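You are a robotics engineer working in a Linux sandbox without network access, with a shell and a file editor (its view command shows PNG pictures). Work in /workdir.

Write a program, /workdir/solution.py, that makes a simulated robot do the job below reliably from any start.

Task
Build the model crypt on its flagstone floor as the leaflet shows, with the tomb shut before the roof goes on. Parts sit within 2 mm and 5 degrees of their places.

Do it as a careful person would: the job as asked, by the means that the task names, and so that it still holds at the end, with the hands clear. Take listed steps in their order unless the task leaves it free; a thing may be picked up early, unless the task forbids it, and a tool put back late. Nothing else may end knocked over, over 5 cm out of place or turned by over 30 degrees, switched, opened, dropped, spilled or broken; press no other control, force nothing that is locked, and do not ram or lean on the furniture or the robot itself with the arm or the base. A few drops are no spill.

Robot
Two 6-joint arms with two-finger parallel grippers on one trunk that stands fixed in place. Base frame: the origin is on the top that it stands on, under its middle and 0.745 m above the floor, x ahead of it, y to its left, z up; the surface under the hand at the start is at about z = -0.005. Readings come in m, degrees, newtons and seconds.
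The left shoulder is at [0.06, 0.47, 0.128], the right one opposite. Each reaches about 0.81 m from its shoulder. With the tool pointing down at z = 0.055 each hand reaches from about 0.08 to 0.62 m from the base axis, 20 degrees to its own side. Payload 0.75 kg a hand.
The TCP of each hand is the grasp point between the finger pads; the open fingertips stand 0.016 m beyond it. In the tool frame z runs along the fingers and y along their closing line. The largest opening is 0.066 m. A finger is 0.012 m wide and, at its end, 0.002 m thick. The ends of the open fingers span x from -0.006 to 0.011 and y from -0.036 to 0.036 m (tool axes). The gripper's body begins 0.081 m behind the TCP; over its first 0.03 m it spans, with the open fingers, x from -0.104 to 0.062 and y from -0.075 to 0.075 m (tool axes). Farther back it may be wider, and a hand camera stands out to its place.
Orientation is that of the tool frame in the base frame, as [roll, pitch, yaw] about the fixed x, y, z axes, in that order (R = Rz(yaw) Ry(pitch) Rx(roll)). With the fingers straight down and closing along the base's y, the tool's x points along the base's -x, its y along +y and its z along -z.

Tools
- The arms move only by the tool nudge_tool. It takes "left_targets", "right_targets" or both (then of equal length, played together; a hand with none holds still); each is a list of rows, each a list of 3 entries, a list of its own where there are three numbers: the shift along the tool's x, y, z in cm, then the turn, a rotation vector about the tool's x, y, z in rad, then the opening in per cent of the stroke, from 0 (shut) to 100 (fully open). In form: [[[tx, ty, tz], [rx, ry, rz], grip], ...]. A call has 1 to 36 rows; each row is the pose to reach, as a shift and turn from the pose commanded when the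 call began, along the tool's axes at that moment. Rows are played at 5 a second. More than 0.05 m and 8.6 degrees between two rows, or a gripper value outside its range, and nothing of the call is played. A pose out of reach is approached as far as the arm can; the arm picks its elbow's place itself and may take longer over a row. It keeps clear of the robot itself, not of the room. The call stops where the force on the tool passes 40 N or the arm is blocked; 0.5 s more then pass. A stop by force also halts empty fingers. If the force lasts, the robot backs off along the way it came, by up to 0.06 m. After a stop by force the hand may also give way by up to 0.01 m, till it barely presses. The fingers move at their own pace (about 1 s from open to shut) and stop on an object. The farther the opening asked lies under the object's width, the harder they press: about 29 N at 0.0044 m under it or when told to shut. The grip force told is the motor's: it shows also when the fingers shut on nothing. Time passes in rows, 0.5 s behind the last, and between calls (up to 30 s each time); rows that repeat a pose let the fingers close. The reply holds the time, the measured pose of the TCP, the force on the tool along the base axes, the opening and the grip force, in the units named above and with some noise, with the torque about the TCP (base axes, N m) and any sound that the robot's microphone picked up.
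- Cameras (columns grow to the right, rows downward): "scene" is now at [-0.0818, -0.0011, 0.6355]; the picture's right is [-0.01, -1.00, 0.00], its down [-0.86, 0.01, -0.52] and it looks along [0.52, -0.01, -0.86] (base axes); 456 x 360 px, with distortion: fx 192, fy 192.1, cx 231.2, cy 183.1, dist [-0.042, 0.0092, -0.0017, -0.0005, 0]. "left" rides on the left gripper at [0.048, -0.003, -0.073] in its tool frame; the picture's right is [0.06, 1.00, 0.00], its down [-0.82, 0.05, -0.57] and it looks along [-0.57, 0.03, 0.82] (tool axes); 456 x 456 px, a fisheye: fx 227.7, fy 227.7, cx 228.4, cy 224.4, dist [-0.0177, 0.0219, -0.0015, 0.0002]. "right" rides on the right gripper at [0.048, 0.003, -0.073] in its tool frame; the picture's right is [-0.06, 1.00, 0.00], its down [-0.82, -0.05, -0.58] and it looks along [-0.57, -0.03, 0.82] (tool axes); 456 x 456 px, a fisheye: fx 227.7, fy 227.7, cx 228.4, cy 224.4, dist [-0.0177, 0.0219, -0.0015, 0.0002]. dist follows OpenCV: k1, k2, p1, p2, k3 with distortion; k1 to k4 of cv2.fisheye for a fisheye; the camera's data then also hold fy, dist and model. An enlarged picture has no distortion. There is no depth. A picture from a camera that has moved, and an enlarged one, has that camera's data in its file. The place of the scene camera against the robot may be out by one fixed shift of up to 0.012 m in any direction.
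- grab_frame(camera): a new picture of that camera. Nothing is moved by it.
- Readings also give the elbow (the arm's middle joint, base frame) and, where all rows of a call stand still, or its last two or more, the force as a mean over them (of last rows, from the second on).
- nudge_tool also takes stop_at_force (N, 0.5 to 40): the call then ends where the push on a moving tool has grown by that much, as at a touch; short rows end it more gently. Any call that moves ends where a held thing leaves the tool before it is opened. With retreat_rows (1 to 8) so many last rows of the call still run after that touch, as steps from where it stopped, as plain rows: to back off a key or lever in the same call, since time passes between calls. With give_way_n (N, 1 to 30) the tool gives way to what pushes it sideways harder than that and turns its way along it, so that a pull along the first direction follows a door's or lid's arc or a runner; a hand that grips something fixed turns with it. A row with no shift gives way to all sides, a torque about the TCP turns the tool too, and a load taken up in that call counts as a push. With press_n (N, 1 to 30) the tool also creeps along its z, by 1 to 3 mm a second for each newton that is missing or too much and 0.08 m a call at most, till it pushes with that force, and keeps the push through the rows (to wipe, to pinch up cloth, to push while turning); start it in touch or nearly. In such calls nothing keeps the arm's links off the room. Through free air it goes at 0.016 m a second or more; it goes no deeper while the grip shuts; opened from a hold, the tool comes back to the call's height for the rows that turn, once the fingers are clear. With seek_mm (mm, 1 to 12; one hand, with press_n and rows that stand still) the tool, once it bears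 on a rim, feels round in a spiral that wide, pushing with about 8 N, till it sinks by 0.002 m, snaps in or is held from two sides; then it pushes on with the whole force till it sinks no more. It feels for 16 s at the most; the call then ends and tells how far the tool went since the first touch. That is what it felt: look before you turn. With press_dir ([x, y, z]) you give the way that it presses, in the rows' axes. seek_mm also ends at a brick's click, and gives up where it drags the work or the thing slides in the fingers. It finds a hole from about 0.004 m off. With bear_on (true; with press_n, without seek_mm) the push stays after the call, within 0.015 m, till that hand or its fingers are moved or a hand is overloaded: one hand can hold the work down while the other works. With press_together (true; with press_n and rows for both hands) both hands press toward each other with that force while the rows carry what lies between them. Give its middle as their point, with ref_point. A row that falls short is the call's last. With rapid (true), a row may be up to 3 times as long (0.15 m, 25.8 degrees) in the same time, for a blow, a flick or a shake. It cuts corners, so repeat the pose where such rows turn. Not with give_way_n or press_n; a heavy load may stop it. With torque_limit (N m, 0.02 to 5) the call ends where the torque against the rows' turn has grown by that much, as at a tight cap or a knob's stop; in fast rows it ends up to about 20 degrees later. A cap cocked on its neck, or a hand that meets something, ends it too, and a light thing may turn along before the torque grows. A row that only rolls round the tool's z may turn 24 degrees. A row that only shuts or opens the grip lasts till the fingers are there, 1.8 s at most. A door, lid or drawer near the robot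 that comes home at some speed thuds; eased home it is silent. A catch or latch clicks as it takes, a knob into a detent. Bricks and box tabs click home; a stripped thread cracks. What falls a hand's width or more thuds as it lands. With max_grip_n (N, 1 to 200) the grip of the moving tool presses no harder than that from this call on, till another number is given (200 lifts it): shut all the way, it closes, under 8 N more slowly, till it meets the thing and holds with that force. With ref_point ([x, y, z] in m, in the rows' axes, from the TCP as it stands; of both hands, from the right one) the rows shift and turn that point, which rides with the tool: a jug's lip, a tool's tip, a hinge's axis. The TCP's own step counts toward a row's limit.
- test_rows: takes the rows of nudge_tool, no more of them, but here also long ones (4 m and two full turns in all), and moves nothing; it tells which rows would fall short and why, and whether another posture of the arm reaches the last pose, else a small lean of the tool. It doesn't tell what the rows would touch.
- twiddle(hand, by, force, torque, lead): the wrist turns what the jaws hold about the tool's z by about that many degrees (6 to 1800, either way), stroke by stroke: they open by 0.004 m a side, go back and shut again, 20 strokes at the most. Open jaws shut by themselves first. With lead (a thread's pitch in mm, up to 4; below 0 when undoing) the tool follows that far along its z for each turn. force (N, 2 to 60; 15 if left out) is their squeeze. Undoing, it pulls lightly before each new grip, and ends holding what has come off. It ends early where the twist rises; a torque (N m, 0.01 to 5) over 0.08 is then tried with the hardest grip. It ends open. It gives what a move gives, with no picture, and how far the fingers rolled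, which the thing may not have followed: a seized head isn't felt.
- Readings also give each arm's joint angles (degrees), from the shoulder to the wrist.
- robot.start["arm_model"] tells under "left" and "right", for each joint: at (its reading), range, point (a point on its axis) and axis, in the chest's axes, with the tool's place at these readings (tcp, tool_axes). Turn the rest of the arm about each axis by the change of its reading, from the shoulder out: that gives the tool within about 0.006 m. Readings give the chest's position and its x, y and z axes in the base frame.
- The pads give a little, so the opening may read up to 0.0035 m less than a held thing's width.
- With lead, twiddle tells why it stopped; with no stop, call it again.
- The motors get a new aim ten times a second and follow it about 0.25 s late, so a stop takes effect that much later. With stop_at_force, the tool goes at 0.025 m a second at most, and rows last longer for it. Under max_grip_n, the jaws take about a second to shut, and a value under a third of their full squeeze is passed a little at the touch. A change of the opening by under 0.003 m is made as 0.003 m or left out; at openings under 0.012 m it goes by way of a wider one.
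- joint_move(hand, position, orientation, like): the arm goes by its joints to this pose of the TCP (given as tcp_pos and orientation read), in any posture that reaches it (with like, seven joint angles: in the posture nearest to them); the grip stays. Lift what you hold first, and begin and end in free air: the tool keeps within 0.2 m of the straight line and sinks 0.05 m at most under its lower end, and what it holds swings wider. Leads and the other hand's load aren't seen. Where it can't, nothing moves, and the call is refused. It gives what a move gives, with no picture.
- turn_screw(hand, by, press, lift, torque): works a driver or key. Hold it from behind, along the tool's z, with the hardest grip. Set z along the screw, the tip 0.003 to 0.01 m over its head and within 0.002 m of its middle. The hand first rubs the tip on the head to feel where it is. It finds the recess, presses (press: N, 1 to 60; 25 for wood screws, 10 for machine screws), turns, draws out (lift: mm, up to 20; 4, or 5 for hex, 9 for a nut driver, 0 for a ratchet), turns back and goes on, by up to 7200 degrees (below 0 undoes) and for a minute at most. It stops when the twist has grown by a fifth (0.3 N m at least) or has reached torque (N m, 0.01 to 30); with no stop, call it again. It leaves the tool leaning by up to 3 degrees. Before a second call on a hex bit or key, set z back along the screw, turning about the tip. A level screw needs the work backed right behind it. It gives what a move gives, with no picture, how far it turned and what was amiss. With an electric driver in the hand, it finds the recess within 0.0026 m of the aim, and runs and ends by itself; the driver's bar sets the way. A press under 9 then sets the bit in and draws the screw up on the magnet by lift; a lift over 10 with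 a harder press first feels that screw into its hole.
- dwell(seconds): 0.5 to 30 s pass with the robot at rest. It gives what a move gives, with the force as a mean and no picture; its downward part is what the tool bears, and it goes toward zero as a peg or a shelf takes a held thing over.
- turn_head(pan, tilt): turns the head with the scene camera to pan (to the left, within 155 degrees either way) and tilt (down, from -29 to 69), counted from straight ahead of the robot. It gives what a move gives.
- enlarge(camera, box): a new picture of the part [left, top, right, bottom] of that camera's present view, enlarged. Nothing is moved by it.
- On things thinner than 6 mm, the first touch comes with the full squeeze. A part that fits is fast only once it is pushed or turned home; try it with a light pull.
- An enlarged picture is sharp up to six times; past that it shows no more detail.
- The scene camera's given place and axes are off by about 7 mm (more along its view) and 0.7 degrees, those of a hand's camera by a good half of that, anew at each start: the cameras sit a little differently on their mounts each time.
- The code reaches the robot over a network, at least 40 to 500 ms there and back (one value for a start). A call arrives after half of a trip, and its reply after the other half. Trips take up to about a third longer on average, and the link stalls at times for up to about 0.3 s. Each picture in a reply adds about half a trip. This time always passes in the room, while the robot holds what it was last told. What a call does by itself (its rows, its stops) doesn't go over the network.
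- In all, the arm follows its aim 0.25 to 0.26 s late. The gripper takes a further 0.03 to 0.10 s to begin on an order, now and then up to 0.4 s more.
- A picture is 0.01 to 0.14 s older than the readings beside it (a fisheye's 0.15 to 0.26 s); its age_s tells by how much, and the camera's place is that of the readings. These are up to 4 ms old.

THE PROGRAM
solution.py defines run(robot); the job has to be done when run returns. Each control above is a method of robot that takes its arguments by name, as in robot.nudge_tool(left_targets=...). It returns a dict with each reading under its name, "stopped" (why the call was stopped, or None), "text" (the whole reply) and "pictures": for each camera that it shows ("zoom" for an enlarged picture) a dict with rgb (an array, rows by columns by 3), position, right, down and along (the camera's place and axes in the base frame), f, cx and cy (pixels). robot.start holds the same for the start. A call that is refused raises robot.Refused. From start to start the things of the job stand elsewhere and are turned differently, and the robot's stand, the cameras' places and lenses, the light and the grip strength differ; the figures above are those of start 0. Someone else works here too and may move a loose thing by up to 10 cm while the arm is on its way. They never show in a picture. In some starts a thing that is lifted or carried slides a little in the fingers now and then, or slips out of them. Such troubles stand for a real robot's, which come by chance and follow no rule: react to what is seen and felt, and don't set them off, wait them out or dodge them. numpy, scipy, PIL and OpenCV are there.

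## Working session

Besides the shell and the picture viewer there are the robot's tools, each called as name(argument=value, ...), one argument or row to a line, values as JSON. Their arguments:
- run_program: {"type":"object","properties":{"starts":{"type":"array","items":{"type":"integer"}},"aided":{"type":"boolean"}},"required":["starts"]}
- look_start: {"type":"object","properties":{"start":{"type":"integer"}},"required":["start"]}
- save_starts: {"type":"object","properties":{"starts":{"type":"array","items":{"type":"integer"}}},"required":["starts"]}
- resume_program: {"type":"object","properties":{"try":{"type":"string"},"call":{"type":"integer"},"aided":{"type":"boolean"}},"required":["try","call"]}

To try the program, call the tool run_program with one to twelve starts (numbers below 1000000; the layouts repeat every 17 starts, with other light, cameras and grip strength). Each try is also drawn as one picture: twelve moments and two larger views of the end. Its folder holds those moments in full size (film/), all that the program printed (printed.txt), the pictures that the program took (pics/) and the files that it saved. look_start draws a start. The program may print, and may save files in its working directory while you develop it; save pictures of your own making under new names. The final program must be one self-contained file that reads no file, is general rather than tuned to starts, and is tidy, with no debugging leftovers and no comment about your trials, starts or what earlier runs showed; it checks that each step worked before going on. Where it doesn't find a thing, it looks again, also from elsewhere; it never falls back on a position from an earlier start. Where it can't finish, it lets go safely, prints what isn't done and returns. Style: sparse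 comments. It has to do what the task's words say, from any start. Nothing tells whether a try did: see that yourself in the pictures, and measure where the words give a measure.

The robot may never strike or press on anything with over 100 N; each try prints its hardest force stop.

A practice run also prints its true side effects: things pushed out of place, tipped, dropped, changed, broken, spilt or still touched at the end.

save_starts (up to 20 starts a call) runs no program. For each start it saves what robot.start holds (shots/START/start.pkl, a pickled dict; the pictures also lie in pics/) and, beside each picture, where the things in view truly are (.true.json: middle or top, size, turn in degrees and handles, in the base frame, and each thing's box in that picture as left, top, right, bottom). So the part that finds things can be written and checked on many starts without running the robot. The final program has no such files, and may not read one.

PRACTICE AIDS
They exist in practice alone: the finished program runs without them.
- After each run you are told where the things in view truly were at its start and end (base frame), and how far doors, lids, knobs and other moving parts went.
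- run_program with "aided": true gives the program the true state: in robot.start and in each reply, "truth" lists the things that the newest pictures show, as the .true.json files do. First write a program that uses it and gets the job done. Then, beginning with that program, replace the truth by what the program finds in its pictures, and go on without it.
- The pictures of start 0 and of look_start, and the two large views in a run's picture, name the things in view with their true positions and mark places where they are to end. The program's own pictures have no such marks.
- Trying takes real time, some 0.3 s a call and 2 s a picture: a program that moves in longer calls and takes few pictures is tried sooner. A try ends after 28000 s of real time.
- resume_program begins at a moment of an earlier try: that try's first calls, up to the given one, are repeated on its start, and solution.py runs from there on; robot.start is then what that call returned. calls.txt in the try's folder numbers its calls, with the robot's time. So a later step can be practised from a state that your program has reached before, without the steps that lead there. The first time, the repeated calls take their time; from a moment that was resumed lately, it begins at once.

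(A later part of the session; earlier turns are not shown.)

```bash
cd /workdir && cat src/f_survey.py
```

```text
# ---------------------------------------------------------------- finding things

TABLE, MAT, FLAGS = -0.005, 0.004, 0.02


def between(x, low, high, soft=0.05):
    return np.clip(np.minimum(x - low, high - x) / (2 * soft) + 0.5, 0, 1)


def in_bounds(p):
    """On the bench, and clear of the robot's mast and shoulders."""
    x, y = p[..., 0], np.abs(p[..., 1])
    return (np.hypot(x, y) > 0.078) & (np.hypot(x - 0.06, y - 0.47) > 0.1) & (-0.03 < x) & (x < 0.68)


def direction(along):
    return np.round(np.arctan2(along[..., 1], along[..., 0]) * 8 / math.pi).astype(int) % 8


class Overview:
    """A picture of the bench, with how well each pixel matches each colour."""

    def __init__(self, view, like=None, screens=()):
        """For a close picture, like gives the white balance, and screens are shapes and poses that hide the bench."""
        self.view, self.screens, self.levels, self.close = view, screens, {}, like is not None
        if self.close:
            grid = view.on_level(np.mgrid[0.1:0.9:0.02, 0.1:0.7:0.02].reshape(2, -1).T * view.size, 0)
            here, there = (sample(v.soft, v.project(grid)) + 1 for v in (view, like.view))
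            self.white = like.white * np.median(here / there, 0)
        else:
            grid = np.mgrid[0.08:0.48:0.005, -0.33:0.33:0.005, 0:1].reshape(3, -1).T
            probe = sample(view.soft, view.project(grid)) + 1
            probe = probe[np.argsort(probe[:, 0] / probe[:, 2])]
            mat, wood = (np.median(part, 0) for part in np.array_split(probe, 4)[::3])
            self.white = np.sqrt(mat * wood)
        light = np.log(view.soft / self.white + 0.1)
        warm, green = light[..., 0] - light[..., 2], light[..., 1] - (light[..., 0] + light[..., 2]) / 2
        plain, lit, dim = between(green, -0.12, 0.2), between(light[..., 1], -0.3, 9, 0.1), between(light[..., 1], -9, 0.3, 0.1)
        self.known = np.zeros(warm.shape, np.uint8)
        self.paper = between(warm, -0.15, 0.22) * plain * between(light[..., 1], 0.3, 9)
        self.colours = np.stack([
            between(warm, -0.15, 0.22) * plain * lit, between(warm, 0.19, 0.9) * plain * lit,
            between(light[..., 1], -9, -0.35, 0.1) * between(warm, -0.36, 0.8), between(warm, 0.8, 9),
            between(warm, -9, -0.65), between(warm, 0.45, 9), between(warm, -0.7, -0.2) * plain,
            np.full_like(warm, 0.8), between(warm, -0.2, 0.85) * plain * dim, between(warm, 0.22, 1.1) * plain * dim], -1)

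    def level(self, scale):
        """Edge strength in eight directions and the colour maps, at 1 / scale of the size."""
        if scale not in self.levels:
            def small(image):
                return cv2.resize(image, None, fx=1 / scale, fy=1 / scale, interpolation=cv2.INTER_AREA)

            image = small(self.view.soft)
            gx, gy = (cv2.Scharr(image, -1, i, 1 - i, scale=1 / 32) for i in (1, 0))
            xx, yy, xy = (gx * gx).sum(2), (gy * gy).sum(2), (gx * gy).sum(2)
            power, angle = np.hypot(xx - yy, 2 * xy), np.arctan2(2 * xy, xx - yy) / 2
            maps = [power / (power + 150) * np.sin(angle - k * math.pi / 8) ** 10 for k in range(8)]
            maps = [m * (small((self.known >> k & 1).astype(np.float32)) < 0.2) for k, m in enumerate(maps)]
            maps = [0.35 * m + 0.65 * cv2.dilate(m, np.ones((3, 3))) for m in maps]
            self.levels[scale] = np.array(maps + [small(self.colours[..., k]) for k in range(len(COLOURS))])
        return self.levels[scale]

    def hues(self, shape, T, cover=()):
        """How well the picture has the colours of the shape at T."""
        eye = self.view.T[:3, 3]
        spots = shape.spots_seen(apply(inv(T), eye))
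        spots = spots[~covered(eye, apply(T, spots[:, :3]), cover)]
        u, v = np.clip(self.view.project(apply(T, spots[:, :3])).round(), 0, self.view.size - 1).astype(int).T
        colour = shaded(spots[:, 6], spots[:, 3:6] @ T[:3, :3].T)
        weight = (1.5 + spots[:, 3:6] @ T[2, :3]) / np.sqrt(np.bincount(colour, minlength=1))[colour]
        return weight @ self.colours[v, u, colour] / (weight.sum() + 1e-9)

    def explain(self, thing, cover):
        """Notes the thing's edges, so that they don't count for another."""
        eye = self.view.T[:3, 3]
        marks = thing.shape.seen(apply(inv(thing.T), eye), MM)
        marks = marks[~covered(eye, apply(thing.T, marks[:, :3]), cover)]
        a, b = (self.view.project(apply(thing.T, marks[:, :3] + k * MM * marks[:, 3:6])) for k in (0, 1))
        keep = self.view.holds(a, 3)
        (u, v), way = a[keep].round().astype(int).T, direction(b - a)[keep]
        for du, dv in itertools.product(range(-2, 3), repeat=2):
            self.known[v + dv, u + du] |= sum(1 << (way + k) % 8 for k in (-1, 0, 1)).astype(np.uint8)
        self.levels = {}

    def merit(self, thing, fit, cover):
        """The share of the thing's edges that shows and that nothing else explains, times its match in colour."""
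        e = fit.edges
        weight = e.weight * np.where(e.marks[:, 15] == FINE, 0.2, 1)
        shown = weight * ~covered(self.view.T[:3, 3], apply(thing.T, e.marks[:, :3]), cover)
        u, v = e.uv.round().astype(int).T
        fresh = 1 - (self.known[v, u] >> (direction(e.normal) + 4) % 8 & 1)
        share = fit.share * shown.sum() / weight.sum()
        found = shown @ (fit.hits * fresh) / (shown.sum() + 10)
        return found * self.hues(thing.shape, thing.T, cover) * min(1, 0.4 + share)

    def guesses(self, shape, turns, free, count, height=0.012):
        """The poses, with one of the given orientations, at which the shape matches the free pixels best."""
        view, eye, pad = self.view, self.view.T[:3, 3], 40
        scale = 2 ** (round(2 * math.log2(max(shape.radius * view.f / eye[2] / 21, 1.4))) / 2)
        maps = self.level(scale)
        free = cv2.resize(free, maps.shape[:0:-1], interpolation=cv2.INTER_AREA)
        main = maps[8 + shaded(np.bincount(shape.spots[:, 6].astype(int)).argmax(), UP)].max(0) * free
        near = cv2.erode(free, np.ones((3, 3))) * cv2.dilate(main, np.ones((3, 3)))
        busy = np.array([cv2.blur(m * near, (25, 25)) for m in maps[:8]])
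        busy = np.min([busy[k] + busy[k - 1] + busy[k - 2] + busy[k - 3] for k in range(8)], 0)
        worth = (cv2.blur(main, (11, 11)) > 0.2) * (cv2.blur(main, (25, 25)) > 0.2) * busy
        pixels = np.argwhere((worth > 0.08) & (np.indices(worth.shape).sum(0) % 2 == 0))
        cells = pixels // 20 @ (1000, 1)
        maps = np.pad(maps * free + 0.4 * (1 - free), ((0, 0), (pad, pad), (pad, pad)))
        strides = np.array(maps.strides) // maps.itemsize
        sketches, found = {}, []
        groups = sorted((pixels[cells == cell] for cell in np.unique(cells)), key=lambda vu: -worth[tuple(vu.T)].max())
        for vu in groups[:25000 // len(turns)]:
            centres = view.on_level((vu[:, ::-1] + 0.5) * scale - 0.5, MAT + height)
            centre = centres.mean(0)
            key = tuple(np.round(4 * unit(eye - centre)))
            if key not in sketches:
                sketches[key] = np.array([shape.sketch(eye - centre, R) for R in turns])
            sketch = sketches[key]
            J = (view.project(centre + MM * np.eye(3)) - view.project(centre)) / (MM * scale)
            along, colour = sketch[..., 3:6] @ J, sketch[..., 6].astype(int)
            index = np.where(colour < 0, direction(along), 8 + colour) * strides[0]
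            index += np.clip(np.round(sketch[..., :3] @ J), -pad, pad).astype(int) @ strides[:0:-1]
            weights = np.stack([norm(along), colour >= 0], 1).astype(np.float32)
            values = maps.take(index[..., None] + (vu + pad) @ strides[1:])
            score = (weights / weights.sum(2, keepdims=True) @ values).prod(1)
            found += [(score[k].max(), centres[score[k].argmax()], turns[k]) for k in np.argsort(-score.max(1))[:12]]
        best = []
        for score, p, R in sorted(found, key=lambda f: -f[0]):
            close = [Q for q, Q in best if math.dist(p, q) < 0.4 * shape.radius]
            crowded = len(close) > 3 or sum(math.dist(p, q) < 2 * shape.radius for q, _ in best) > 9
            if score > 0.2 and len(best) < count and not crowded and all(np.sum(Q * R) < 2.75 for Q in close):
                best.append((p, R))
        return [pose(p - R @ shape.middle, R) for p, R in best]

    def outline(self, mask, shape, T, value=0):
        for corners in shape.corners:
            cv2.fillConvexPoly(mask, cv2.convexHull(self.view.project(apply(T, corners)).round().astype(int)), value)


def orientations(kind, leaning):
    """The ways in which a thing rests on a level top, or all ways."""
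    rests = list(kind.rests)
    if leaning:
        rests += [rx(tilt * DEG) @ rz(roll * DEG) for tilt in range(15, 180, 15)
                 for roll in range(0, 360 // kind.fold, 30)]
    return [rz(yaw * DEG) @ R for R in rests
            for yaw in np.arange(0, 360 / (kind.fold if abs(R[2, 2]) > 0.99 else 1), 15 if leaning else 7.5 if kind.hollows else 10)]


class Bench:
    """What lies where. The frame is the scene camera's, set level and to height by the crypt's floor."""

    def __init__(self):
        self.things, self.mat, self.mat_half = [], np.eye(4), np.ones(2)
        self.lost, self.mistakes, self.failures = [], [], []

    @property
    def floor(self):
        return self.things[0]

    @property
    def built(self):
        return [t for t in self.things if t.goal or t is self.floor]

    @property
    def complete(self):
        return not any(map(self.missing, PARTS))

    def crypt(self, without=None):
        """The floor and what is built on it, as one shape."""
        shape = Shape()
        for thing in self.built:
            if thing is not without:
                shape.add(thing.shape, inv(self.floor.T) @ thing.T)
        return shape.done()

    def cover(self, *subjects):
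        return [(t.shape, t.T, -1.5 * MM if t.kind.hollows else 0) for t in self.things if t not in subjects]

    def locked(self, thing):
        return any(thing.goal in t.goal.locks for t in self.things if t.goal)

    def on_floor(self, thing):
        return np.all(np.abs(apply(inv(self.floor.T), thing.middle)) < (0.11, 0.07, 1))

    def forget(self, thing):
        self.things.remove(thing)
        self.lost = [t for t in self.lost[:2] if norm((t.middle - thing.middle)[:2]) > 0.04] + [thing]

    def of(self, kind):
        return [t for t in self.things if t.kind is kind]

    def ground(self, pts):
        on_mat = np.all(np.abs(apply(inv(self.mat), pts)[:, :2]) < self.mat_half, 1)
        z = np.where(on_mat, MAT, TABLE)
        for t in self.things:
            if t.kind.hollows:
                p, corners = apply(inv(t.T), pts)[:, :2], t.shape.corners[0]
                top = np.full(len(p), corners[:, 2].max())
                for hollow in np.array(t.kind.hollows) * MM:
                    top[np.all(np.abs(p - hollow[:2]) < hollow[2:4], 1)] = hollow[4]
                z = np.where(np.all(np.abs(p) < corners.max(0)[:2] - MM, 1), t.T[2, 3] + top, z)
        return z

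    def grounded(self, shape, T, eye):
        """T slid along the line of sight until the shape rests on what is below it."""
        ray = eye - apply(T, shape.middle)
        ray /= ray[2]
        pts = apply(T, shape.vertices)
        lifts = TABLE - pts[:, 2].min() + np.arange(0, 30) * MM
        pts = (pts + lifts[:, None, None] * ray).reshape(-1, 3)
        clear = (pts[:, 2] - self.ground(pts)).reshape(len(lifts), -1).min(1) > -0.5 * MM
        return shifted(T, ray * lifts[np.argmax(clear)])

    def gap(self, thing):
        """How far the thing is from the nearest other part."""
        corners = thing.shape.corners[0]
        pts = apply(thing.T, np.r_[thing.shape.marks(4 * MM)[:, :3], (corners + corners.mean(0)) / 2])
        return min(t.shape.distance(apply(inv(t.T), pts)).min() for t in self.things if t.kind.holds or t is self.floor)

    def possible(self, thing, lift):
        """Whether a thing can lie that high over the ground, and among the others."""
        return lift > -9 * MM and (lift < 9 * MM or self.gap(thing) < 6 * MM)

    def try_on(self, over, kind, T):
        """The thing as it fits the picture near T, and its twin. Only a close picture tells how far away it is."""
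        eye, found = over.view.T[:3, 3], []
        tilt = 4 if kind.holds else 0.2
        size = 1.5 if kind is WALL_RACK else max(2.5, kind.shape.radius / MM / 20)
        depth = np.r_[0.008 * over.close * unit(eye - apply(T, kind.shape.middle)), 0, 0, 0]
        L = compact(np.c_[spread((size, size, 1), (tilt, tilt, 4)), depth])
        T = T if over.close else self.grounded(kind.shape, T, eye)
        for twin in kind.twins(T):
            fit = Fit(kind.shape, T @ twin, L, [(over.view, self.cover())])
            resting = self.grounded(kind.shape, fit.T, eye)
            T = fit.T if over.close else resting
            thing = Thing(kind, T)
            mistaken = sum(t.kind is kind and norm(t.middle - thing.middle) < 0.012 for t in self.mistakes)
            if fit.score < 0.2 + 0.15 * mistaken or not in_bounds(thing.middle):
                break
            if not over.close or self.possible(thing, T[2, 3] - resting[2, 3]):
                found.append((thing, fit))
        return found

    def find_mat(self, over):
        mask = cv2.morphologyEx((over.colours[..., COLOURS.index("mat")] > 0.5).astype(np.uint8),
                                cv2.MORPH_CLOSE, np.ones((5, 5)))
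        mask = cv2.morphologyEx(mask, cv2.MORPH_OPEN, np.ones((15, 15)))
        _, labels, stats, _ = cv2.connectedComponentsWithStats(mask)
        areas = stats[1:, cv2.CC_STAT_AREA]
        uv = np.argwhere(np.isin(labels, 1 + np.flatnonzero(areas > 0.15 * areas.max())))[::3, ::-1]
        centre, size, angle = cv2.minAreaRect(over.view.on_level(uv, MAT)[:, :2].astype(np.float32))
        quarters = round(angle / 90)
        self.mat = pose((*centre, MAT), rz((angle - 90 * quarters) * DEG))
        self.mat_half = np.roll(size, quarters) / 2

    def find_leaflet(self, over):
        """It stands behind the mat."""
        x, y = np.mgrid[0.03:0.045:0.003, -0.6:0.6:0.002]
        uv = over.view.project(apply(self.mat, np.stack([x + self.mat_half[0], y, 0 * x + TABLE - MAT], -1)))
        paper = (sample(over.paper, uv) * over.view.holds(uv)).max(0)
        middle = y[0, np.convolve(paper, np.hanning(212) ** 0.1, "same").argmax()]
        self.things.append(Thing(LEAFLET, self.mat @ pose((self.mat_half[0] + 0.025, middle, TABLE - MAT))))

    def free_pixels(self, over):
        uv = np.indices(over.view.size[::-1] // 4)[::-1].transpose(1, 2, 0) * 4 + 1.5
        free = cv2.resize(in_bounds(over.view.on_level(uv, MAT)).astype(np.float32), tuple(over.view.size))
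        for t in self.things:
            if t.kind is LEAFLET or t.kind.holds and not over.close and not (t.kind is ROOF and t.goal):
                over.outline(free, t.shape, t.T)
        for shape, T in over.screens:
            over.outline(free, shape, T)
        return free

    def missing(self, kind):
        return kind.count - len(self.of(kind))

    def candidates(self, over, kinds, leaning):
        """The missing things of these kinds as they may lie in the picture, each with its fit."""
        def guesses(kind):
            if kind is WALL_RACK:
                return [over.view.stood(wall.T, MAT + 6 * MM) @ pose((0, y * MM, -6 * MM))
                        for wall in self.of(WALL) for _, y in RACK_SLOTS]
            turns, count = orientations(kind, leaning), 20 + 4 * self.missing(kind)
            return [T for height in ((0.014, 0.04, 0.07) if over.close else (0.012,))
                    for T in over.guesses(kind.shape, turns, free, count, height)]

        free = self.free_pixels(over)
        return [pair for kind in filter(self.missing, kinds) for T in guesses(kind) for pair in self.try_on(over, kind, T)]

    def search(self, over, kinds, least, leaning=False):
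        """Adds the things of these kinds that are missing and match the picture well enough."""
        found, new = self.candidates(over, kinds, leaning), None
        while found:
            for thing, fit in found:
                if new is None or norm(thing.middle - new.middle) < 1.6 * (thing.shape.radius + new.shape.radius):
                    thing.score = over.merit(thing, fit, self.cover())
            new, _ = found.pop(int(np.argmax([thing.score for thing, _ in found])))
            if new.score < least:
                break
            if self.missing(new.kind):
                over.explain(new, self.cover())
                self.things.append(new)

    def suspects(self, over):
        """The best matches of missing parts in a close picture."""
        self.account(over)
        found = self.candidates(over, PARTS, leaning=True)
        for thing, fit in found:
            thing.score = over.merit(thing, fit, self.cover()) * purity(over.view, thing, thing.T, self.cover())
        return sorted((thing for thing, _ in found), key=lambda t: -t.score)[:10]

    def confirm(self, overs):
        """Adds the suspect that best matches close pictures from several sides, if it matches well enough."""
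        cover = self.cover()
        suspects = [thing for over in overs for thing in self.suspects(over)]
        suspects += [Thing(t.kind, t.T) for t in self.lost if self.missing(t.kind)]
        for thing in suspects:
            thing.T = Fit(thing.shape, thing.T, spread(3, 5), [(over.view, cover) for over in overs]).T
            fits = [Fit(thing.shape, thing.T, spread(0.6, 0.5), [(over.view, cover)]) for over in overs]
            total = sum(f.share * f.score * purity(over.view, thing, f.T, cover) for f, over in zip(fits, overs))
            hues = max(over.hues(thing.shape, thing.T, cover) for over in overs)
            thing.score = total / (0.25 + sum(f.share for f in fits)) * min(hues + 0.25, 1) * (self.gap(thing) > -3 * MM)
        for new in sorted(suspects, key=lambda t: t.score)[-1:]:
            note('confirm', new.name, new.score, new.middle / MM)  #dev
            if new.score > 0.36:
                new.certain = True
                self.things.append(new)
                self.name_walls(overs[0].view)
        return suspects  #dev

    def name_walls(self, view):
        """Tells new walls apart by where their faces differ from stone."""
        names = [goal.name for goal in GOALS if goal.name in OPENINGS]
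        walls, costs = [], []
        z, x = np.mgrid[13:44, -26:27]
        for wall in self.of(WALL):
            if wall.name in names:
                names.remove(wall.name)
                continue
            y = np.full(x.shape, 5 * np.sign(apply(inv(wall.T), view.T[:3, 3])[1]))
            face = np.log(sample(view.soft, view.project(apply(wall.T, np.stack([x, y, z], -1) * MM))) + 5)
            odd = norm(face - np.median(face[np.abs(x) > 20], 0)) > 0.55
            walls.append(wall)
            costs.append({name: np.mean(odd != ((np.abs(x) < hole[0]) & (z > hole[1]) if hole else False))
                          for name, hole in OPENINGS.items()})
        for i, j in zip(*linear_sum_assignment(np.reshape([c[n] for c in costs for n in names], (len(walls), len(names))))):
            walls[i].name, walls[i].shape = names[j], WALL_SHAPES[names[j]]

    def look_for_missing(self, over):
        self.account(over)
        self.search(over, [WALL, ROOF, PILLAR_RACK], 0.42)
        self.search(over, [WALL_RACK], 0.45)
        for wall in self.of(WALL):
            if wall.name == WALL.name:
                wall.T = self.grounded(wall.shape, wall.T, over.view.T[:3, 3])
        for least, leaning in ((0.5, False), (0.42, False), (0.44, True), (0.38, False)):
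            self.search(over, PARTS, least, leaning)
        self.name_walls(over.view)

    def find_floor(self, over, shape):
        view, fits, free = over.view, [], np.ones(over.known.shape, np.float32)
        for T in over.guesses(FLOOR.shape, orientations(FLOOR, False), free if self.things else self.free_pixels(over), 4):
            L = np.c_[spread(5, (0.6, 0.6, 3)), np.r_[0.012 * unit(view.T[:3, 3] - T[:3, 3]), 0, 0, 0]]
            fits += [Fit(shape, T @ pose(R=rz(turn * DEG)), L, [(view, ())]) for turn in (-3, 3, 177, 183)]
        if not fits or max(f.score for f in fits) < 0.3:
            raise Trouble("the floor is not in sight")
        return Fit(shape, max(fits, key=lambda f: f.score).T, spread(20, 2), [(view, ())], False)

    def move_floor(self, T):
        change = T @ inv(self.floor.T)
        for thing in self.built:
            thing.T = change @ thing.T

    def set_up(self, over):
        """Finds the floor, mat and leaflet, and returns the correction of the camera's pose."""
        view, T = over.view, self.find_floor(over, FLOOR.shape).T
        level = view.stood(T, FLAGS)
        view.T = level @ inv(T) @ view.T
        self.things.append(Thing(FLOOR, level))
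        self.find_mat(over)
        self.find_leaflet(over)
        return level @ inv(T)

    def recheck(self, over):
        """Finds the floor afresh, and forgets the loose things that are gone from where they were."""
        view = over.view
        fit = Fit(self.crypt(), self.floor.T, spread((3, 3, 1), (0.3, 0.3, 2)), [(view, self.cover(*self.built))])
        note('recheck floor', fit.score, delta(self.floor.T, fit.T) / U)  #dev
        if fit.score < 0.55:
            with contextlib.suppress(Trouble):
                fit = max(fit, self.find_floor(over, self.crypt()), key=lambda f: f.score)
        self.move_floor(view.stood(fit.T, FLAGS))
        for thing in [t for t in self.things if t not in self.built and t.kind is not LEAFLET and t.middle[2] < 0.13]:
            fit = Fit(thing.shape, thing.T, spread(2, 2), [(view, self.cover(thing))])
            if thing in self.mistakes or fit.share > 0.35 and over.merit(Thing(thing.kind, fit.T), fit, self.cover(thing)) < 0.3:
                note('gone', thing.name, fit.score, fit.share)  #dev
                self.forget(thing)

    def account(self, over):
        """Notes the edges of all known things, and follows loose parts that were knocked a little."""
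        for thing in (t for t in self.things if t.kind is not LEAFLET):
            sights = [(over.view, self.cover(thing))]
            fit = Fit(thing.shape, thing.T, spread(1.5 + over.close * (thing not in self.built), 1), sights)
            if over.close and thing.kind.holds and not thing.goal and fit.score < 0.45 and fit.share > 0.4:
                knocked = Fit(thing.shape, thing.T, spread(4, 8), sights)
                if knocked.score > max(fit.score + 0.1, 0.42):
                    fit, thing.T = knocked, knocked.T
            over.explain(Thing(thing.kind, fit.T), self.cover(thing))
```

```bash
cd /workdir && cat src/g_arm.py
```

```text
# ---------------------------------------------------------------- arms

STROKE = 0.066
SHORT = "out of reach"


class Trouble(Exception):
    """A step did not work out."""


def pixels(lens, T, pts):
    """Where the points show in the whole picture of the camera that stands at T."""
    p = apply(inv(T), pts)
    radius = np.maximum(norm(p[:, :2]), 1e-9)
    angle = np.arctan2(radius, p[:, 2])
    r = angle if lens["model"] == "fisheye" else np.tan(np.minimum(angle, 1.1))
    r = r * (1 + lens["dist"][0] * r ** 2 + lens["dist"][1] * r ** 4)
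    return p[:, :2] * (lens["f"] * r / radius)[:, None] + (lens["cx"], lens["cy"])


def enlarge(robot, camera, lens, middle, share):
    size = np.array(lens["rgb"].shape[1::-1])
    low = np.clip(middle - size * share / 2, 0, size * (1 - share))
    box = [int(round(n)) for n in np.r_[low, low + size * share]]
    return robot.enlarge(camera=camera, box=box)["pictures"]["zoom"]


class Head:
    """The scene camera; fix corrects its given pose."""

    def __init__(self, robot):
        robot.turn_head(pan=0, tilt=58)
        robot.dwell(seconds=0.5)
        self.robot, self.fix = robot, np.eye(4)
        self.lens = robot.grab_frame(camera="scene")["pictures"]["scene"]
        self.given = View(self.lens).T

    @property
    def camera(self):
        return self.fix @ self.given

    def look(self, pts):
        """A picture of the points, from as many enlargements as that takes."""
        uv = pixels(self.lens, self.camera, pts)
        stride = np.array(self.lens["rgb"].shape[1::-1]) / 6.6
        corner = uv.min(0) - -np.ptp(uv, axis=0) % stride / 2
        middles = corner + (np.unique((uv - corner) // stride, axis=0) + 0.5) * stride
        view = View(stitch([enlarge(self.robot, "scene", self.lens, middle, 1 / 5.8) for middle in middles]))
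        view.T = self.fix @ view.T
        return view


class Arm:
    """One arm, with its calibration (base shift, joint offsets, camera mount) and its joints' friction."""

    PRIOR = np.r_[[10 * MM] * 3, np.array([0.15, 0.15, 0.6, 1.2, 1.2, 1.2, 2.5, 2, 2.2]) * DEG,
                  [3.5 * MM] * 3, [0.3 * DEG] * 3, np.array([0.6, 0.6, 0.3, 0.3]) * DEG]

    def __init__(self, robot, side):
        self.robot, self.side = robot, side
        self.lens = robot.start["pictures"][side]
        self.learnt, self.bias = np.zeros((2, 6)), np.zeros(6)
        self.aim, self.opening, self.halt = None, STROKE, ""
        self.held, self.hold = None, None
        self.unlearn()
        self.read(robot.start)
        self.mount = inv(fk(side, self.q)) @ View(self.lens).T

    def read(self, reply):
        R = Rotation.from_euler("xyz", reply[self.side + "_orientation"], degrees=True).as_matrix()
        sign = -1 if self.side == "left" else 1
        q = np.delete(reply[self.side + "_joint angles"], 2) * DEG * (sign, 1, 1, sign, 1, sign)
        weight = np.array([1e4] * 3 + [600] * 3)
        J = jacobian(self.side, q) * weight[:, None]
        miss = delta(fk(self.side, q), pose(reply[self.side + "_tcp_pos"], R)) * weight
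        self.q = q + np.linalg.solve(J.T @ J + np.eye(6) * 600 ** 2, J.T @ miss)
        self.width, self.reply = reply[self.side + "_gripper_width"], reply

    # calibration

    def unlearn(self):
        self.fix, self.doubt, self.sightings, self.tips = np.zeros(len(self.PRIOR)), np.diag(self.PRIOR), [], np.eye(4)

    @property
    def calibrated(self):
        return len(self.sightings) >= 5

    def levers(self, q):
        """Measures of the weight that the shoulder, elbow, forearm and wrist bear."""
        elbow, wrist, T = chain(self.side, q)
        out = rz(q[0])[:, 0]
        near, far = (elbow - SHOULDER[self.side]) @ out, (wrist + 0.07 * T[:3, 2] - SHOULDER[self.side]) @ out
        return np.r_[far + 0.8 * near, far - near, np.cross(T[:3, 2], EZ) @ jacobian(self.side, q)[3:, 3:5]]

    def offsets(self, q):
        return self.fix[6:12] + np.r_[0, self.fix[18:] * self.levers(q), 0]

    @property
    def base(self):
        return moved(np.eye(4), self.fix[:6])

    @property
    def eye(self):
        return moved(self.mount, self.fix[12:18])

    @property
    def camera(self):
        return self.flange(self.q) @ self.eye

    @property
    def T(self):
        return self.tool(self.q)

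    def flange(self, q):
        return self.base @ fk(self.side, q + self.offsets(q))

    def tool(self, q):
        return self.flange(q) @ self.tips

    def joints(self, T):
        """The readings at which the fingers truly stand at T; for many poses, without the share of the load."""
        q = ik(self.side, inv(self.base) @ T @ inv(self.tips))
        return q - (self.fix[6:12] if q.ndim > 1 else self.offsets(q - self.fix[6:12]))

    def influence(self, q, point):
        """How each calibration value moves a point that rides with the camera."""
        T = self.flange(q)
        J = carried(jacobian(self.side, q + self.offsets(q)), point - T[:3, 3])
        mount = carried(np.kron(np.eye(2), T[:3, :3]), point - apply(T, self.eye[:3, 3]))
        return np.c_[carried(np.eye(6), point), J, mount, J[:, 1:5] * self.levers(q)]

    def uncertainty(self, point):
        return np.c_[1.5 * self.influence(self.q, point) @ self.doubt, spread(0.5, 0.2)]

    def learn(self, view, seen, known, L):
        """Calibrates on a thing that stands at known and was seen at seen, with the spread L."""
        self.sightings.append((view.q, inv(view.T) @ seen, known, inv(compact(np.c_[L, spread(0.25, 0.08)]))))
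        for step in range(4):
            H, b = np.diag(self.PRIOR ** -2), -self.fix / self.PRIOR ** 2
            for q, relative, known, W in self.sightings:
                guess = self.flange(q) @ self.eye @ relative
                J, miss = W @ self.influence(q, guess[:3, 3]), W @ delta(guess, known)
                trust = 1 / (1 + miss @ miss / 25) if step else 1
                H, b = H + trust * J.T @ J, b + trust * J.T @ miss
            self.fix = self.fix + np.linalg.solve(H, b)
        self.doubt = root(inv(H))

    def look(self, pts):
        uv = pixels(self.lens, self.camera, pts)
        share = np.clip(np.ptp(uv, axis=0).max() / len(self.lens["rgb"]), 1 / 6, 0.62)
        view = View(enlarge(self.robot, self.side, self.lens, (uv.min(0) + uv.max(0)) / 2, share))
        miss = delta(fk(self.side, self.q), view.T @ inv(self.mount))
        self.q = view.q = self.q + np.linalg.lstsq(jacobian(self.side, self.q), miss, rcond=0.01)[0]
        view.T = self.camera
        return view

    def find_tips(self):
        view = self.look(apply(self.T, [(0.01, -0.045, 0.02), (-0.01, 0.045, -0.01)]))
        fit = Fit(finger_shape(self.width), self.T, spread(2.5, 0.2), [(view, ())])
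        note('tips', fit.score, (inv(self.T) @ fit.T)[:3, 3] / MM, self.fix[:18] / np.r_[U, [DEG] * 6, U])  #dev
        if fit.score > 0.5:
            self.tips = self.tips @ pose((inv(self.T) @ fit.T)[:3, 3])

    # motion

    def band(self, q):
        """How far each joint stands from its aim while it turns up (first row) or down (second row)."""
        shoulder, elbow = self.levers(q)[:2]
        return self.learnt + DEG * np.array([[-0.25, 0.1 + 0.6 * shoulder, 0.45 * elbow, -0.2, -0.04, -0.3],
                                             [0.25, 0.3 + 2.5 * shoulder, 0.2 + 2.7 * elbow, 0.2, 0.22, 0.3]])

    def send(self, aims, opening):
        for i in range(0, len(aims), 36):
            start, self.aim = self.commanded(), None
            steps = [inv(fk(self.side, start)) @ fk(self.side, a) for a in aims[i:i + 36]]
            before = (self.q, start)  #dev
            self.nudge([(S[:3, 3], rotvec(S[:3, :3])) for S in steps], opening)
            moves(self, before, aims[i:i + 36])  #dev
            if self.halt:
                raise Trouble("the arm stopped: " + self.halt)
            self.aim = aims[i + len(steps) - 1]

    def nudge(self, steps, opening):
        grip = float(np.clip(100 * opening / STROKE, 0, 100))
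        rows = [[(shift * 100).tolist(), turn.tolist(), grip] for shift, turn in steps]
        self.read(self.robot.nudge_tool(**{self.side + "_targets": rows}))
        self.opening = opening
        self.halt = self.reply["stopped"] or SHORT * (SHORT in self.reply["text"])

    def back_off(self):
        """Rises a little after a halt, when the commanded pose is known only roughly."""
        up = fk(self.side, self.q)[2, :3]
        self.nudge([(up * k * 0.01, 0 * up) for k in (1, 2, 3, 4)], self.opening)

    def commanded(self):
        """The joints' aim, from which rows count. If it isn't known, one is set at which the arm stays put."""
        if self.aim is None:
            aim = self.q - self.band(self.q).mean(0)
            T = fk(self.side, aim)
            angles = Rotation.from_matrix(T[:3, :3]).as_euler("xyz", degrees=True)
            self.read(self.robot.joint_move(hand=self.side, position=T[:3, 3].tolist(), orientation=angles.tolist(),
                                            like=list(self.reply[self.side + "_joint angles"])))
            self.aim = aim
        return self.aim

    def follow(self, path, pace=0.03, opening=None, wait=0, rest=1):
        """Moves through the joint readings in path, by about pace per row, allowing for friction and sag."""
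        start = self.q
        knots = np.array([start] + list(path))
        steps = [jacobian(self.side, (a + b) / 2) @ (b - a) for a, b in zip(knots, knots[1:])]
        cost = np.r_[0, np.cumsum([max(norm(d[:3]) / pace, norm(d[3:]) / (6.5 * DEG), 1e-6) for d in steps])]
        cost += np.r_[0, np.cumsum(np.abs(np.diff(knots, axis=0)).max(1))] / (60 * DEG)
        at = np.linspace(0, cost[-1], math.ceil(cost[-1]) + 1)
        if len(at) > 3:
            at = np.r_[0, at[1] * 0.35, at[1:-1], at[-1] - at[1] * 0.3, at[-1]]
        qs = np.array([np.interp(at, cost, column) for column in knots.T]).T
        way, aims = np.zeros(6), []
        for a, b in zip(qs, qs[1:]):
            way = np.clip(way + (b - a) / (0.05 * DEG), -1, 1)
            low, high = self.band(b)
            aims.append(b - (low + high) / 2 + way * (high - low) / 2)
        aims = [self.commanded()] * wait + aims + aims[-1:] * rest
        self.send(self.in_short_steps(aims), self.opening if opening is None else opening)
        return way * (np.abs(qs[-1] - qs[max(len(qs) - 4, 0)]) > 0.25 * DEG)

    def in_short_steps(self, aims):
        done, todo = [self.commanded()], aims[::-1]
        while todo:
            d = delta(fk(self.side, done[-1]), fk(self.side, todo[-1]))
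            if norm(d[:3]) > 0.046 or norm(d[3:]) > 8 * DEG:
                todo.append((done[-1] + todo[-1]) / 2)
            else:
                done.append(todo.pop())
        return done[1:]

    def travel(self, path, **how):
        """A move through free air, from which the friction of the joints is learnt."""
        way = self.follow(path, **how)
        miss = np.clip(self.q - self.aim - self.band(self.q), -0.4 * DEG, 0.4 * DEG)
        self.learnt += 0.12 * miss * [way > 0.9, way < -0.9]

    def line(self, A, B):
        steps = np.linspace(0, 1, 2 + int(norm(A[:3, 3] - B[:3, 3]) / 0.01))[1:]
        path = np.array([self.joints(blend(A, B, t)) for t in steps])
        low = self.joints(min(A, B, key=lambda T: T[2, 3]))
        return list(np.clip(low + wrap(path - low), *LIMITS))

    def rise(self, height, pace=0.01):
        self.travel(self.line(self.T, shifted(self.T, height * EZ)), pace=pace)

    def grip(self, opening, rows=4):
        self.send([self.commanded()] * rows, opening)
```

```bash
cd /workdir && cat src/h_plan.py src/z_dev.py
```

```text
# ---------------------------------------------------------------- planning

MARGINS = np.array([0, 2, 4, 7, 12, 20])
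TIERS = [(8 * MM, 2, 4, 0.0), (5 * MM, 1, 3, 0.7), (2.5 * MM, 0, 1, 3.0)]  # finger gap, margins of tips and hand, cost
TIP = np.array([5.5, 0, 16]) * MM


def hand_points():
    """Points on the gripper: place, the side that they move to as it opens, whether they face outward."""
    rows = []
    for z, side, outer in itertools.product((16, 13, 10, 6, 1, -5, -12, -20, -29, -39, -49, -60, -71), SIDES, (0, 1)):
        low, high, y = (np.interp(z, (-49, -20, 16), values) for values in
                        ((-23, -12.5, 0.5), (23, 17.5, 10.5), (31, 18, 2) if outer else (6.5, 3.6, 0)))
        rows += [(x, side * y, z, side, outer) for x in np.linspace(low, high, 3)]
    for box in HAND_BOXES:
        grid = np.array(list(itertools.product(*[np.linspace(a, b, 2 + (b - a) // 19) for a, b in box])))
        rows += [(*p, 0, 0) for p in grid[np.any((grid == grid[0]) | (grid == grid[-1]), 1)]]
    return np.array(rows) * (MM, MM, MM, 1, 1)


HAND_POINTS = hand_points()


def hand_at(poses, widths, gap):
    """The gripper's points at each pose, with the fingers' backs a gap farther out than the width asks."""
    apart = HAND_POINTS[:, 3] * (np.reshape(widths, (-1, 1)) / 2 + gap * HAND_POINTS[:, 4])
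    return (HAND_POINTS[:, :3] + apart[..., None] * EY) @ poses[:, :3, :3].transpose(0, 2, 1) + poses[:, None, :3, 3]


def grasps_of(kind):
    """The tool's poses in the thing's frame, their widths and their costs."""
    found = []
    for (rank, (axis, point, width)), angle in itertools.product(enumerate(kind.holds), range(0, 360, 10)):
        R = np.c_[np.roll(axis, 1), axis, np.cross(np.roll(axis, 1), axis)] @ ry(angle * DEG)
        for depth, cost in ((3, 0), (-1, 0.7), (-5, 2)):
            G = pose(np.multiply(point, MM), R) @ pose(EZ * depth * MM - TIP)
            hand = HAND_POINTS[:, :3] + EY * HAND_POINTS[:, 3:4] * (width / 2 + 1.5) * MM
            pinched = apply(G, [TIP - 3.5 * MM * EZ])[0]
            if kind.shape.distance(apply(G, hand)).min() > 0 and np.all((kind.shape.low < pinched) & (pinched < kind.shape.high)):
                found.append((G, width * MM, cost + 0.4 * min(rank, 2)))
    return [np.array(column) for column in zip(*found)]


GRASPS = {kind: grasps_of(kind) for kind in PARTS}


class Terrain:
    """The height of everything on the bench in mm, widened by each of the margins."""

    LOW, SIZE = np.array([-0.25, -0.8, TABLE]), np.array([1050, 1600])

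    def __init__(self, bench, without=()):
        solids = [apply(t.T, corners) for t in bench.things if t not in without for corners in t.shape.corners]
        solids += [corners + EZ * TABLE for corners in TRUNK.corners]
        solids.append(apply(bench.mat, oblong(*2 * bench.mat_half, 0)))
        top = np.zeros(self.SIZE, np.uint8)
        for pts in sorted(solids, key=lambda p: p[:, 2].max()):
            cells = np.round((pts - self.LOW) / MM).astype(np.int32)
            cv2.fillConvexPoly(top, cv2.convexHull(cells[:, [1, 0]]), int(np.clip(cells[:, 2].max(), 0, 255)))
        discs = [cv2.getStructuringElement(cv2.MORPH_ELLIPSE, (2 * m + 1, 2 * m + 1)) for m in MARGINS]
        self.maps, self.failures = np.array([cv2.dilate(top, disc) for disc in discs]), bench.failures

    def height(self, pts, margin):
        cells = np.clip(((pts[..., :2] - self.LOW[:2]) / MM + 0.5).astype(int), 0, self.SIZE - 1)
        top = self.maps[margin, cells[..., 0], cells[..., 1]]
        return TABLE + top * MM + 0.05 * (top == 255)

    def slack(self, poses, widths, tier):
        """How far the hand could sink from each pose before it comes too near to something."""
        gap, fine, coarse, _ = tier
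        bulky = HAND_POINTS[:, 2] < -10 * MM
        pts = hand_at(poses, widths, gap)
        room = pts[..., 2] - self.height(pts, np.where(bulky, coarse, fine))
        return (room - MM * np.where(bulky, MARGINS[coarse], MARGINS[fine] / 2)).min(1)

    def tiers(self, poses, widths):
        """For each pose the first tier at which the hand is clear, or one past the last."""
        tier = np.zeros(len(poses), int)
        for k, limits in enumerate(TIERS):
            which = np.flatnonzero(tier == k)
            tier[which] += self.slack(poses[which], widths[which], limits) < 0
        return tier

    def spots(self, radius):
        """Level, empty places between the arms, the roomiest first."""
        top = self.maps[0, ::4, ::4]
        step = cv2.morphologyEx(top, cv2.MORPH_GRADIENT, np.ones((3, 3)))
        level, room = (4 * MM * cv2.distanceTransform(mask.astype(np.uint8), cv2.DIST_L2, 5)
                       for mask in (step == 0, top < (MAT - TABLE) / MM + 2))
        xy = np.indices(top.shape).transpose(1, 2, 0) * 4 * MM + self.LOW[:2]
        worth = np.minimum(room, 0.09) + 0.04 - 0.1 * np.abs(xy[..., 1])
        worth *= (level > radius + 0.006) & (room > radius + 0.012) & np.all(np.abs(xy - (0.28, 0)) < (0.21, 0.33), -1)
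        found = []
        while worth.max() > 0 and len(found) < 7:
            cell = np.unravel_index(worth.argmax(), worth.shape)
            found.append(np.r_[xy[cell], TABLE + top[cell] * MM])
            worth *= norm(xy - xy[cell]) > 0.08
        return found


def base_room(arm, poses, widths):
    """How far the hand stays from the box round its arm's base, which the robot doesn't let it enter."""
    room = np.ones(len(poses))
    near = norm(poses[:, :2, 3] - SHOULDER[arm.side][:2]) < 0.24
    if near.any():
        aims = np.array([fk(arm.side, q - arm.band(q).mean(0)) for q in arm.joints(poses[near])])
        pts = hand_at(aims, np.broadcast_to(widths, near.shape)[near], TIERS[0][0]) - SHOULDER[arm.side] * EY
        room[near] = norm(np.maximum(np.abs(pts) - (0.162, 0.093, 0.082), 0)).min(1)
    return room


def strain(arm, poses, widths):
    """The cost of an arm's posture at tool poses from which it must be able to rise."""
    low, high = arm.joints(poses), arm.joints(shifted(poses, 0.07 * EZ))
    room = np.minimum(np.minimum(low, high) - LIMITS[0], LIMITS[1] - np.maximum(low, high)) / DEG
    wrist = poses[:, :3, 3] - HAND * poses[:, :3, 2] - SHOULDER[arm.side]
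    fine = (room.min(1) > 0) & (room[:, 2] > 6) & (np.abs(low - high).max(1) < 0.9) & (wrist[:, 2] > 0)
    cost = np.sum(np.maximum(1 - room / (5, 5, 27, 15, 8, 15), 0) ** 2 * (1, 1, 4, 1, 1, 1), 1)
    cost += 2 * np.maximum(1 - norm(wrist[:, :2]) / 0.2, 0) + 0.06 * (low[:, 5] ** 2 + low[:, 3] ** 2)
    cost[fine] += np.interp(base_room(arm, poses[fine], widths[fine]), (0.5 * MM, 3 * MM, 9 * MM), (5, 2, 0), left=np.inf)
    return np.where(fine, cost, np.inf)


class Placement:
    """A thing at the pose T, and the cost of each grasp of it there by each arm."""

    def __init__(self, kind, T, arms, terrain, extra=0.0):
        G, widths, _ = GRASPS[kind]
        self.poses, self.extra = T @ kind.turns, extra
        tools = self.poses[:, None] @ G
        steep = (tools[..., 2, 2] < -0.3) & (np.abs(tools[..., 2, 1]) < (0.2 if kind.fold == ROUND else 0.6))
        tools, widths = tools[steep], np.broadcast_to(widths, steep.shape)[steep]
        cost = np.array([strain(arm, tools, widths) for arm in arms]) + 2.5 * (1 + tools[:, 2, 2]) ** 2 + 2 * np.abs(tools[:, 2, 1])
        for failed, weight in terrain.failures:
            cost += weight * np.maximum(1 - norm(norm((tools - failed) * (1, 1, 1, 15))), 0)
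        near = np.isfinite(cost).any(0)
        cost[:, near] += np.array([tier[3] for tier in TIERS] + [np.inf])[terrain.tiers(tools[near], widths[near])]
        table = np.full((len(arms),) + steep.shape, np.inf)
        table[:, steep] = cost
        self.cost, self.turn = table.min(1), table.argmin(1)


class Leg:
    """The best way to carry a thing between two placements in one grasp."""

    def __init__(self, thing, arms, start, end):
        G, widths, costs = GRASPS[thing.kind]
        total = start.cost + costs + end.cost + end.extra
        a, k = np.unravel_index(total.argmin(), total.shape)
        self.thing, self.arm, self.G, self.width, self.cost = thing, arms[a], G[k], widths[k], total[a, k]
        self.start, self.end = start.poses[start.turn[a, k]], end.poses[end.turn[a, k]]
        self.goal = self.frees = None


def stopovers(kind, arms, terrain):
    found = []
    for spot, (rank, R) in itertools.product(terrain.spots(kind.shape.radius), enumerate(kind.rests)):
        for yaw in np.arange(0, 360 / (kind.fold if abs(R[2, 2]) > 0.99 else 1), 30):
            T = pose(R=rz(yaw * DEG) @ R)
            foot = np.r_[apply(T, kind.shape.middle)[:2], apply(T, kind.shape.vertices)[:, 2].min()]
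            found.append(Placement(kind, shifted(T, spot - foot), arms, terrain, 2.5 + 1.5 * min(rank, 1)))
    return found


def first_leg(thing, arms, terrain, start, end):
    """The first leg of the cheapest way from start to end, by way of the table where that is better."""
    ends = [end]
    if Leg(thing, arms, start, end).cost > 3:
        ends += stopovers(thing.kind, arms, terrain)
        costs, extras = np.array([p.cost for p in ends]), np.array([p.extra for p in ends])
        onward = np.where(extras, np.inf, 0)
        for _ in range(3):
            best = (costs + onward[:, None, None]).min(0) + GRASPS[thing.kind][2]
            onward = np.minimum(onward, extras + (costs + best).min((1, 2)))
        for placement, value in zip(ends, onward):
            placement.extra = value
    legs = [Leg(thing, arms, start, placement) for placement in ends]
    leg = min(legs, key=lambda x: x.cost)
    return leg, leg is legs[0]


def leg_aside(bench, arms, thing):
    terrain = Terrain(bench, [thing])
    start = Placement(thing.kind, thing.T, arms, terrain)
    return min((Leg(thing, arms, start, end) for end in stopovers(thing.kind, arms, terrain)), key=lambda x: x.cost)


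def hindrances(bench, arms, stuck):
    """The parts that might be taken away to let the fingers reach a part, the most promising first."""
    def freed_by(others):
        return np.isfinite(Placement(stuck.kind, stuck.T, arms, Terrain(bench, [stuck, *others])).cost).any()

    def gap(thing):
        return thing.shape.distance(apply(inv(thing.T) @ stuck.T, stuck.shape.marks(4 * MM)[:, :3])).min()

    if not freed_by([]):
        movable = [t for t in bench.things if t.kind.holds and t is not stuck and t.tries < 3 and not bench.locked(t)]
        near = sorted((t for t in movable if gap(t) < 0.03), key=lambda t: gap(t) + bool(t.goal))[:7]
        for count in (1, 2, 3):
            yield from itertools.chain(*filter(freed_by, itertools.combinations(near, count)))
        yield from near


def legs_toward(bench, arms, goals, loose):
    """Matches loose parts to the goals, and gives the first move for each, the most urgent first."""
    parts = [t for t in loose if t.name in [goal.name for goal in goals]]
    table, options = np.full((len(parts), len(goals)), 100.0), {}
    for i, thing in enumerate(parts):
        terrain = Terrain(bench, [thing])
        start = Placement(thing.kind, thing.T, arms, terrain)
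        for j, goal in enumerate(goals):
            if goal.name == thing.name:
                end = Placement(thing.kind, bench.floor.T @ goal.T, arms, terrain)
                far = norm(thing.T[:3, 3] - end.poses[0, :3, 3])
                table[i, j] = min(Leg(thing, arms, start, end).cost, 4.5) + far - 20 * (far < 0.03)
                options[i, j] = (terrain, start, end)

    def urgency(pair):
        return 10 * np.minimum(options[pair][2].cost, 5).mean() - table[pair]

    for i, j in sorted(filter(options.get, zip(*linear_sum_assignment(table))), key=urgency, reverse=True):
        leg, direct = first_leg(parts[i], arms, *options[i, j])
        leg.goal = goals[j] if direct else None
        yield leg


def legs_freeing(bench, arms, parts):
    for stuck in parts:
        for thing in hindrances(bench, arms, stuck):
            leg = leg_aside(bench, arms, thing)
            leg.frees = stuck
            yield leg


def useful_legs(bench, arms, goals):
    """Moves that clear the floor, bring a part to one of the goals, free such a part, or uncover a lost one."""
    names, later = [goal.name for goal in goals], GOALS[GOALS.index(goals[-1]):]
    loose = [t for t in bench.things if t.kind.holds and not t.goal]
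    strays, parts = list(filter(bench.on_floor, loose)), [t for t in loose if t.name in names]
    yield from legs_toward(bench, arms, goals, strays)
    yield from (leg_aside(bench, arms, thing) for thing in strays)
    yield from legs_freeing(bench, arms, strays)
    yield from legs_toward(bench, arms, goals, parts)
    yield from legs_freeing(bench, arms, parts)
    bench.mistakes += parts
    for lost, thing in itertools.product(bench.lost, loose + [t for t in bench.things if t.goal in later]):
        near = norm((thing.middle - lost.middle)[:2]) < (0.05 if thing.goal else 0.075)
        if near and lost.name in names and not parts and not bench.locked(thing):
            yield leg_aside(bench, arms, thing)


def next_leg(bench, arms, goals):
    for leg in useful_legs(bench, arms, goals):
        if np.isfinite(leg.cost):
            return leg
    raise Trouble("no way is found to the " + " or the ".join(sorted({goal.name for goal in goals})))


def route(arm, T, terrain):
    """Joint readings that lead up, across and down to the tool pose T, drawing the arm in where it has to."""
    load = apply(arm.hold, thinned(arm.held.shape.marks(6 * MM)[:, :3], 400)) if arm.held else TIP[None]
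    start, tried = arm.T, []
    lowest = min(start[2, 3], T[2, 3]) + 0.025 if arm.held else 0.115
    for level, tuck in sorted(itertools.product(lowest + np.arange(0, 0.22, 0.015), (0, 10, 20, 35)),
                              key=lambda way: way[0] + way[1] / 150):
        a, b = (shifted(X, EZ * max(level - X[2, 3], 0)) for X in (start, T))
        up, down = arm.line(start, a), arm.line(T, b)[::-1] + arm.line(T, T)
        t = np.linspace(0, 1, 4 + int(np.abs((up[-1] - down[0]) * (3, 3, 2, 1, 1, 0.6)).max() / (5 * DEG)))[:, None]
        across = up[-1] + t * (down[0] - up[-1]) + (1 - (2 * t - 1) ** 4) * (0, -1, 1, 0, 0, 0) * tuck * DEG
        across = np.clip(across, *LIMITS)
        poses = np.array([arm.tool(q) for q in across])
        pts = load @ poses[:, :3, :3].transpose(0, 2, 1) + poses[:, None, :3, 3]
        risk = 0
        for margin, weight in ((5, 1), (3, 10)):
            room = np.minimum(terrain.slack(poses, arm.width if arm.held else STROKE, (0, margin, margin, 0)),
                              (pts[..., 2] - terrain.height(pts, margin)).min(1) - MARGINS[margin] * MM)
            risk += weight * np.clip(-room, 0, 0.02).sum()
        tried.append((risk + 0.001 * len(tried), up + list(across[1:-1]) + down))
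        if not risk:
            return tried[-1][1]
    note('route is tight', 1e3 * min(x[0] for x in tried), int(np.argmin([x[0] for x in tried])))  #dev
    return min(tried, key=lambda x: x[0])[1]


import pickle, time, os  #dev
np.set_printoptions(linewidth=220, suppress=True, precision=1)  #dev
U = np.r_[[MM] * 3, [DEG] * 3]  #dev
DEV = {'n': 0, 'b': None, 'cp': 0}  #dev
def clock():  #dev
    return max(a.reply['clock'] for a in DEV['b'].arms) if DEV['b'] else 0  #dev
def note(*a):  #dev
    print('%.0f' % clock(), *['%.2f' % x if isinstance(x, (float, np.floating)) else '[' + ' '.join('%.1f' % v for v in x) + ']' if isinstance(x, np.ndarray) else x for x in a], flush=True)  #dev
def keep(tag, view, b, arm, thing=None, T=None):  #dev
    DEV['n'] += 1  #dev
    pickle.dump(dict(tag=tag, view=dict(view.__dict__, soft=None), things=[(t.name, t.T, t is thing, bool(t.goal)) for t in b.bench.things], T=T, mat=(b.bench.mat, b.bench.mat_half), tool=arm and arm.T, width=arm and arm.width), open('k%03d.pkl' % DEV['n'], 'wb'))  #dev
    return 'k%d' % DEV['n']  #dev
def moves(a, before, aims):  #dev
    import sys; names = [sys._getframe(k).f_code.co_name for k in (2, 3, 4)]  #dev
    pickle.dump(dict(side=a.side, q0=before[0], aim0=before[1], aims=np.array(aims), q=a.q, learnt=a.learnt.copy(), band=a.band(a.q), clock=a.reply['clock'], by=names, force=a.reply[a.side + '_ft_force'], torque=a.reply[a.side + '_torque'], held=a.held and a.held.name), open('moves.pkl', 'ab'))  #dev
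def checkpoint(b):  #dev
    assert clock() - b.robot.start["clock"] < 2300  #dev
    arms = [{k: v for k, v in a.__dict__.items() if k not in ('robot', 'reply')} for a in b.arms]  #dev
    things = [(t.kind.name, t.name, t.T, None, GOALS.index(t.goal) if t.goal else None) for t in b.bench.things]  #dev
    pickle.dump((arms, things, dict(b.bench.__dict__, things=[], mistakes=[], lost=[]), b.head.fix), open('cp%07.1f.pkl' % clock(), 'wb'))  #dev
def resumed(b, robot, path=None):  #dev
    DEV['b'] = b  #dev
    if path or robot.start['clock'] > 1:  #dev
        arms, things, bench, b.head.fix = pickle.load(open(path or '/workdir/dev/resume.pkl', 'rb'))  #dev
        for a, d in zip(b.arms, arms): a.__dict__.update(d)  #dev
        b.bench.__dict__.update(bench)  #dev
        for kind, name, T, L, goal in things:  #dev
            t = Thing({k.name: k for k in PARTS + (FLOOR, LEAFLET, PILLAR_RACK, WALL_RACK)}[kind], T)  #dev
            t.name, t.shape, t.goal = name, WALL_SHAPES.get(name, t.shape), None if goal is None else GOALS[goal]  #dev
            t.certain = True; b.bench.things.append(t)  #dev
    return b  #dev
def mishap(b, leg): pass  #dev
_run = run  #dev
def run(robot):  #dev
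    import traceback  #dev
    if robot.start['clock'] > 1: robot.start = dict(robot.dwell(seconds=1), pictures={s: robot.grab_frame(camera=s)['pictures'][s] for s in SHOULDER})  #dev
    try: _run(robot)  #dev
    except Exception: print(traceback.format_exc())  #dev
    print(' ' * 2000)  #dev
```

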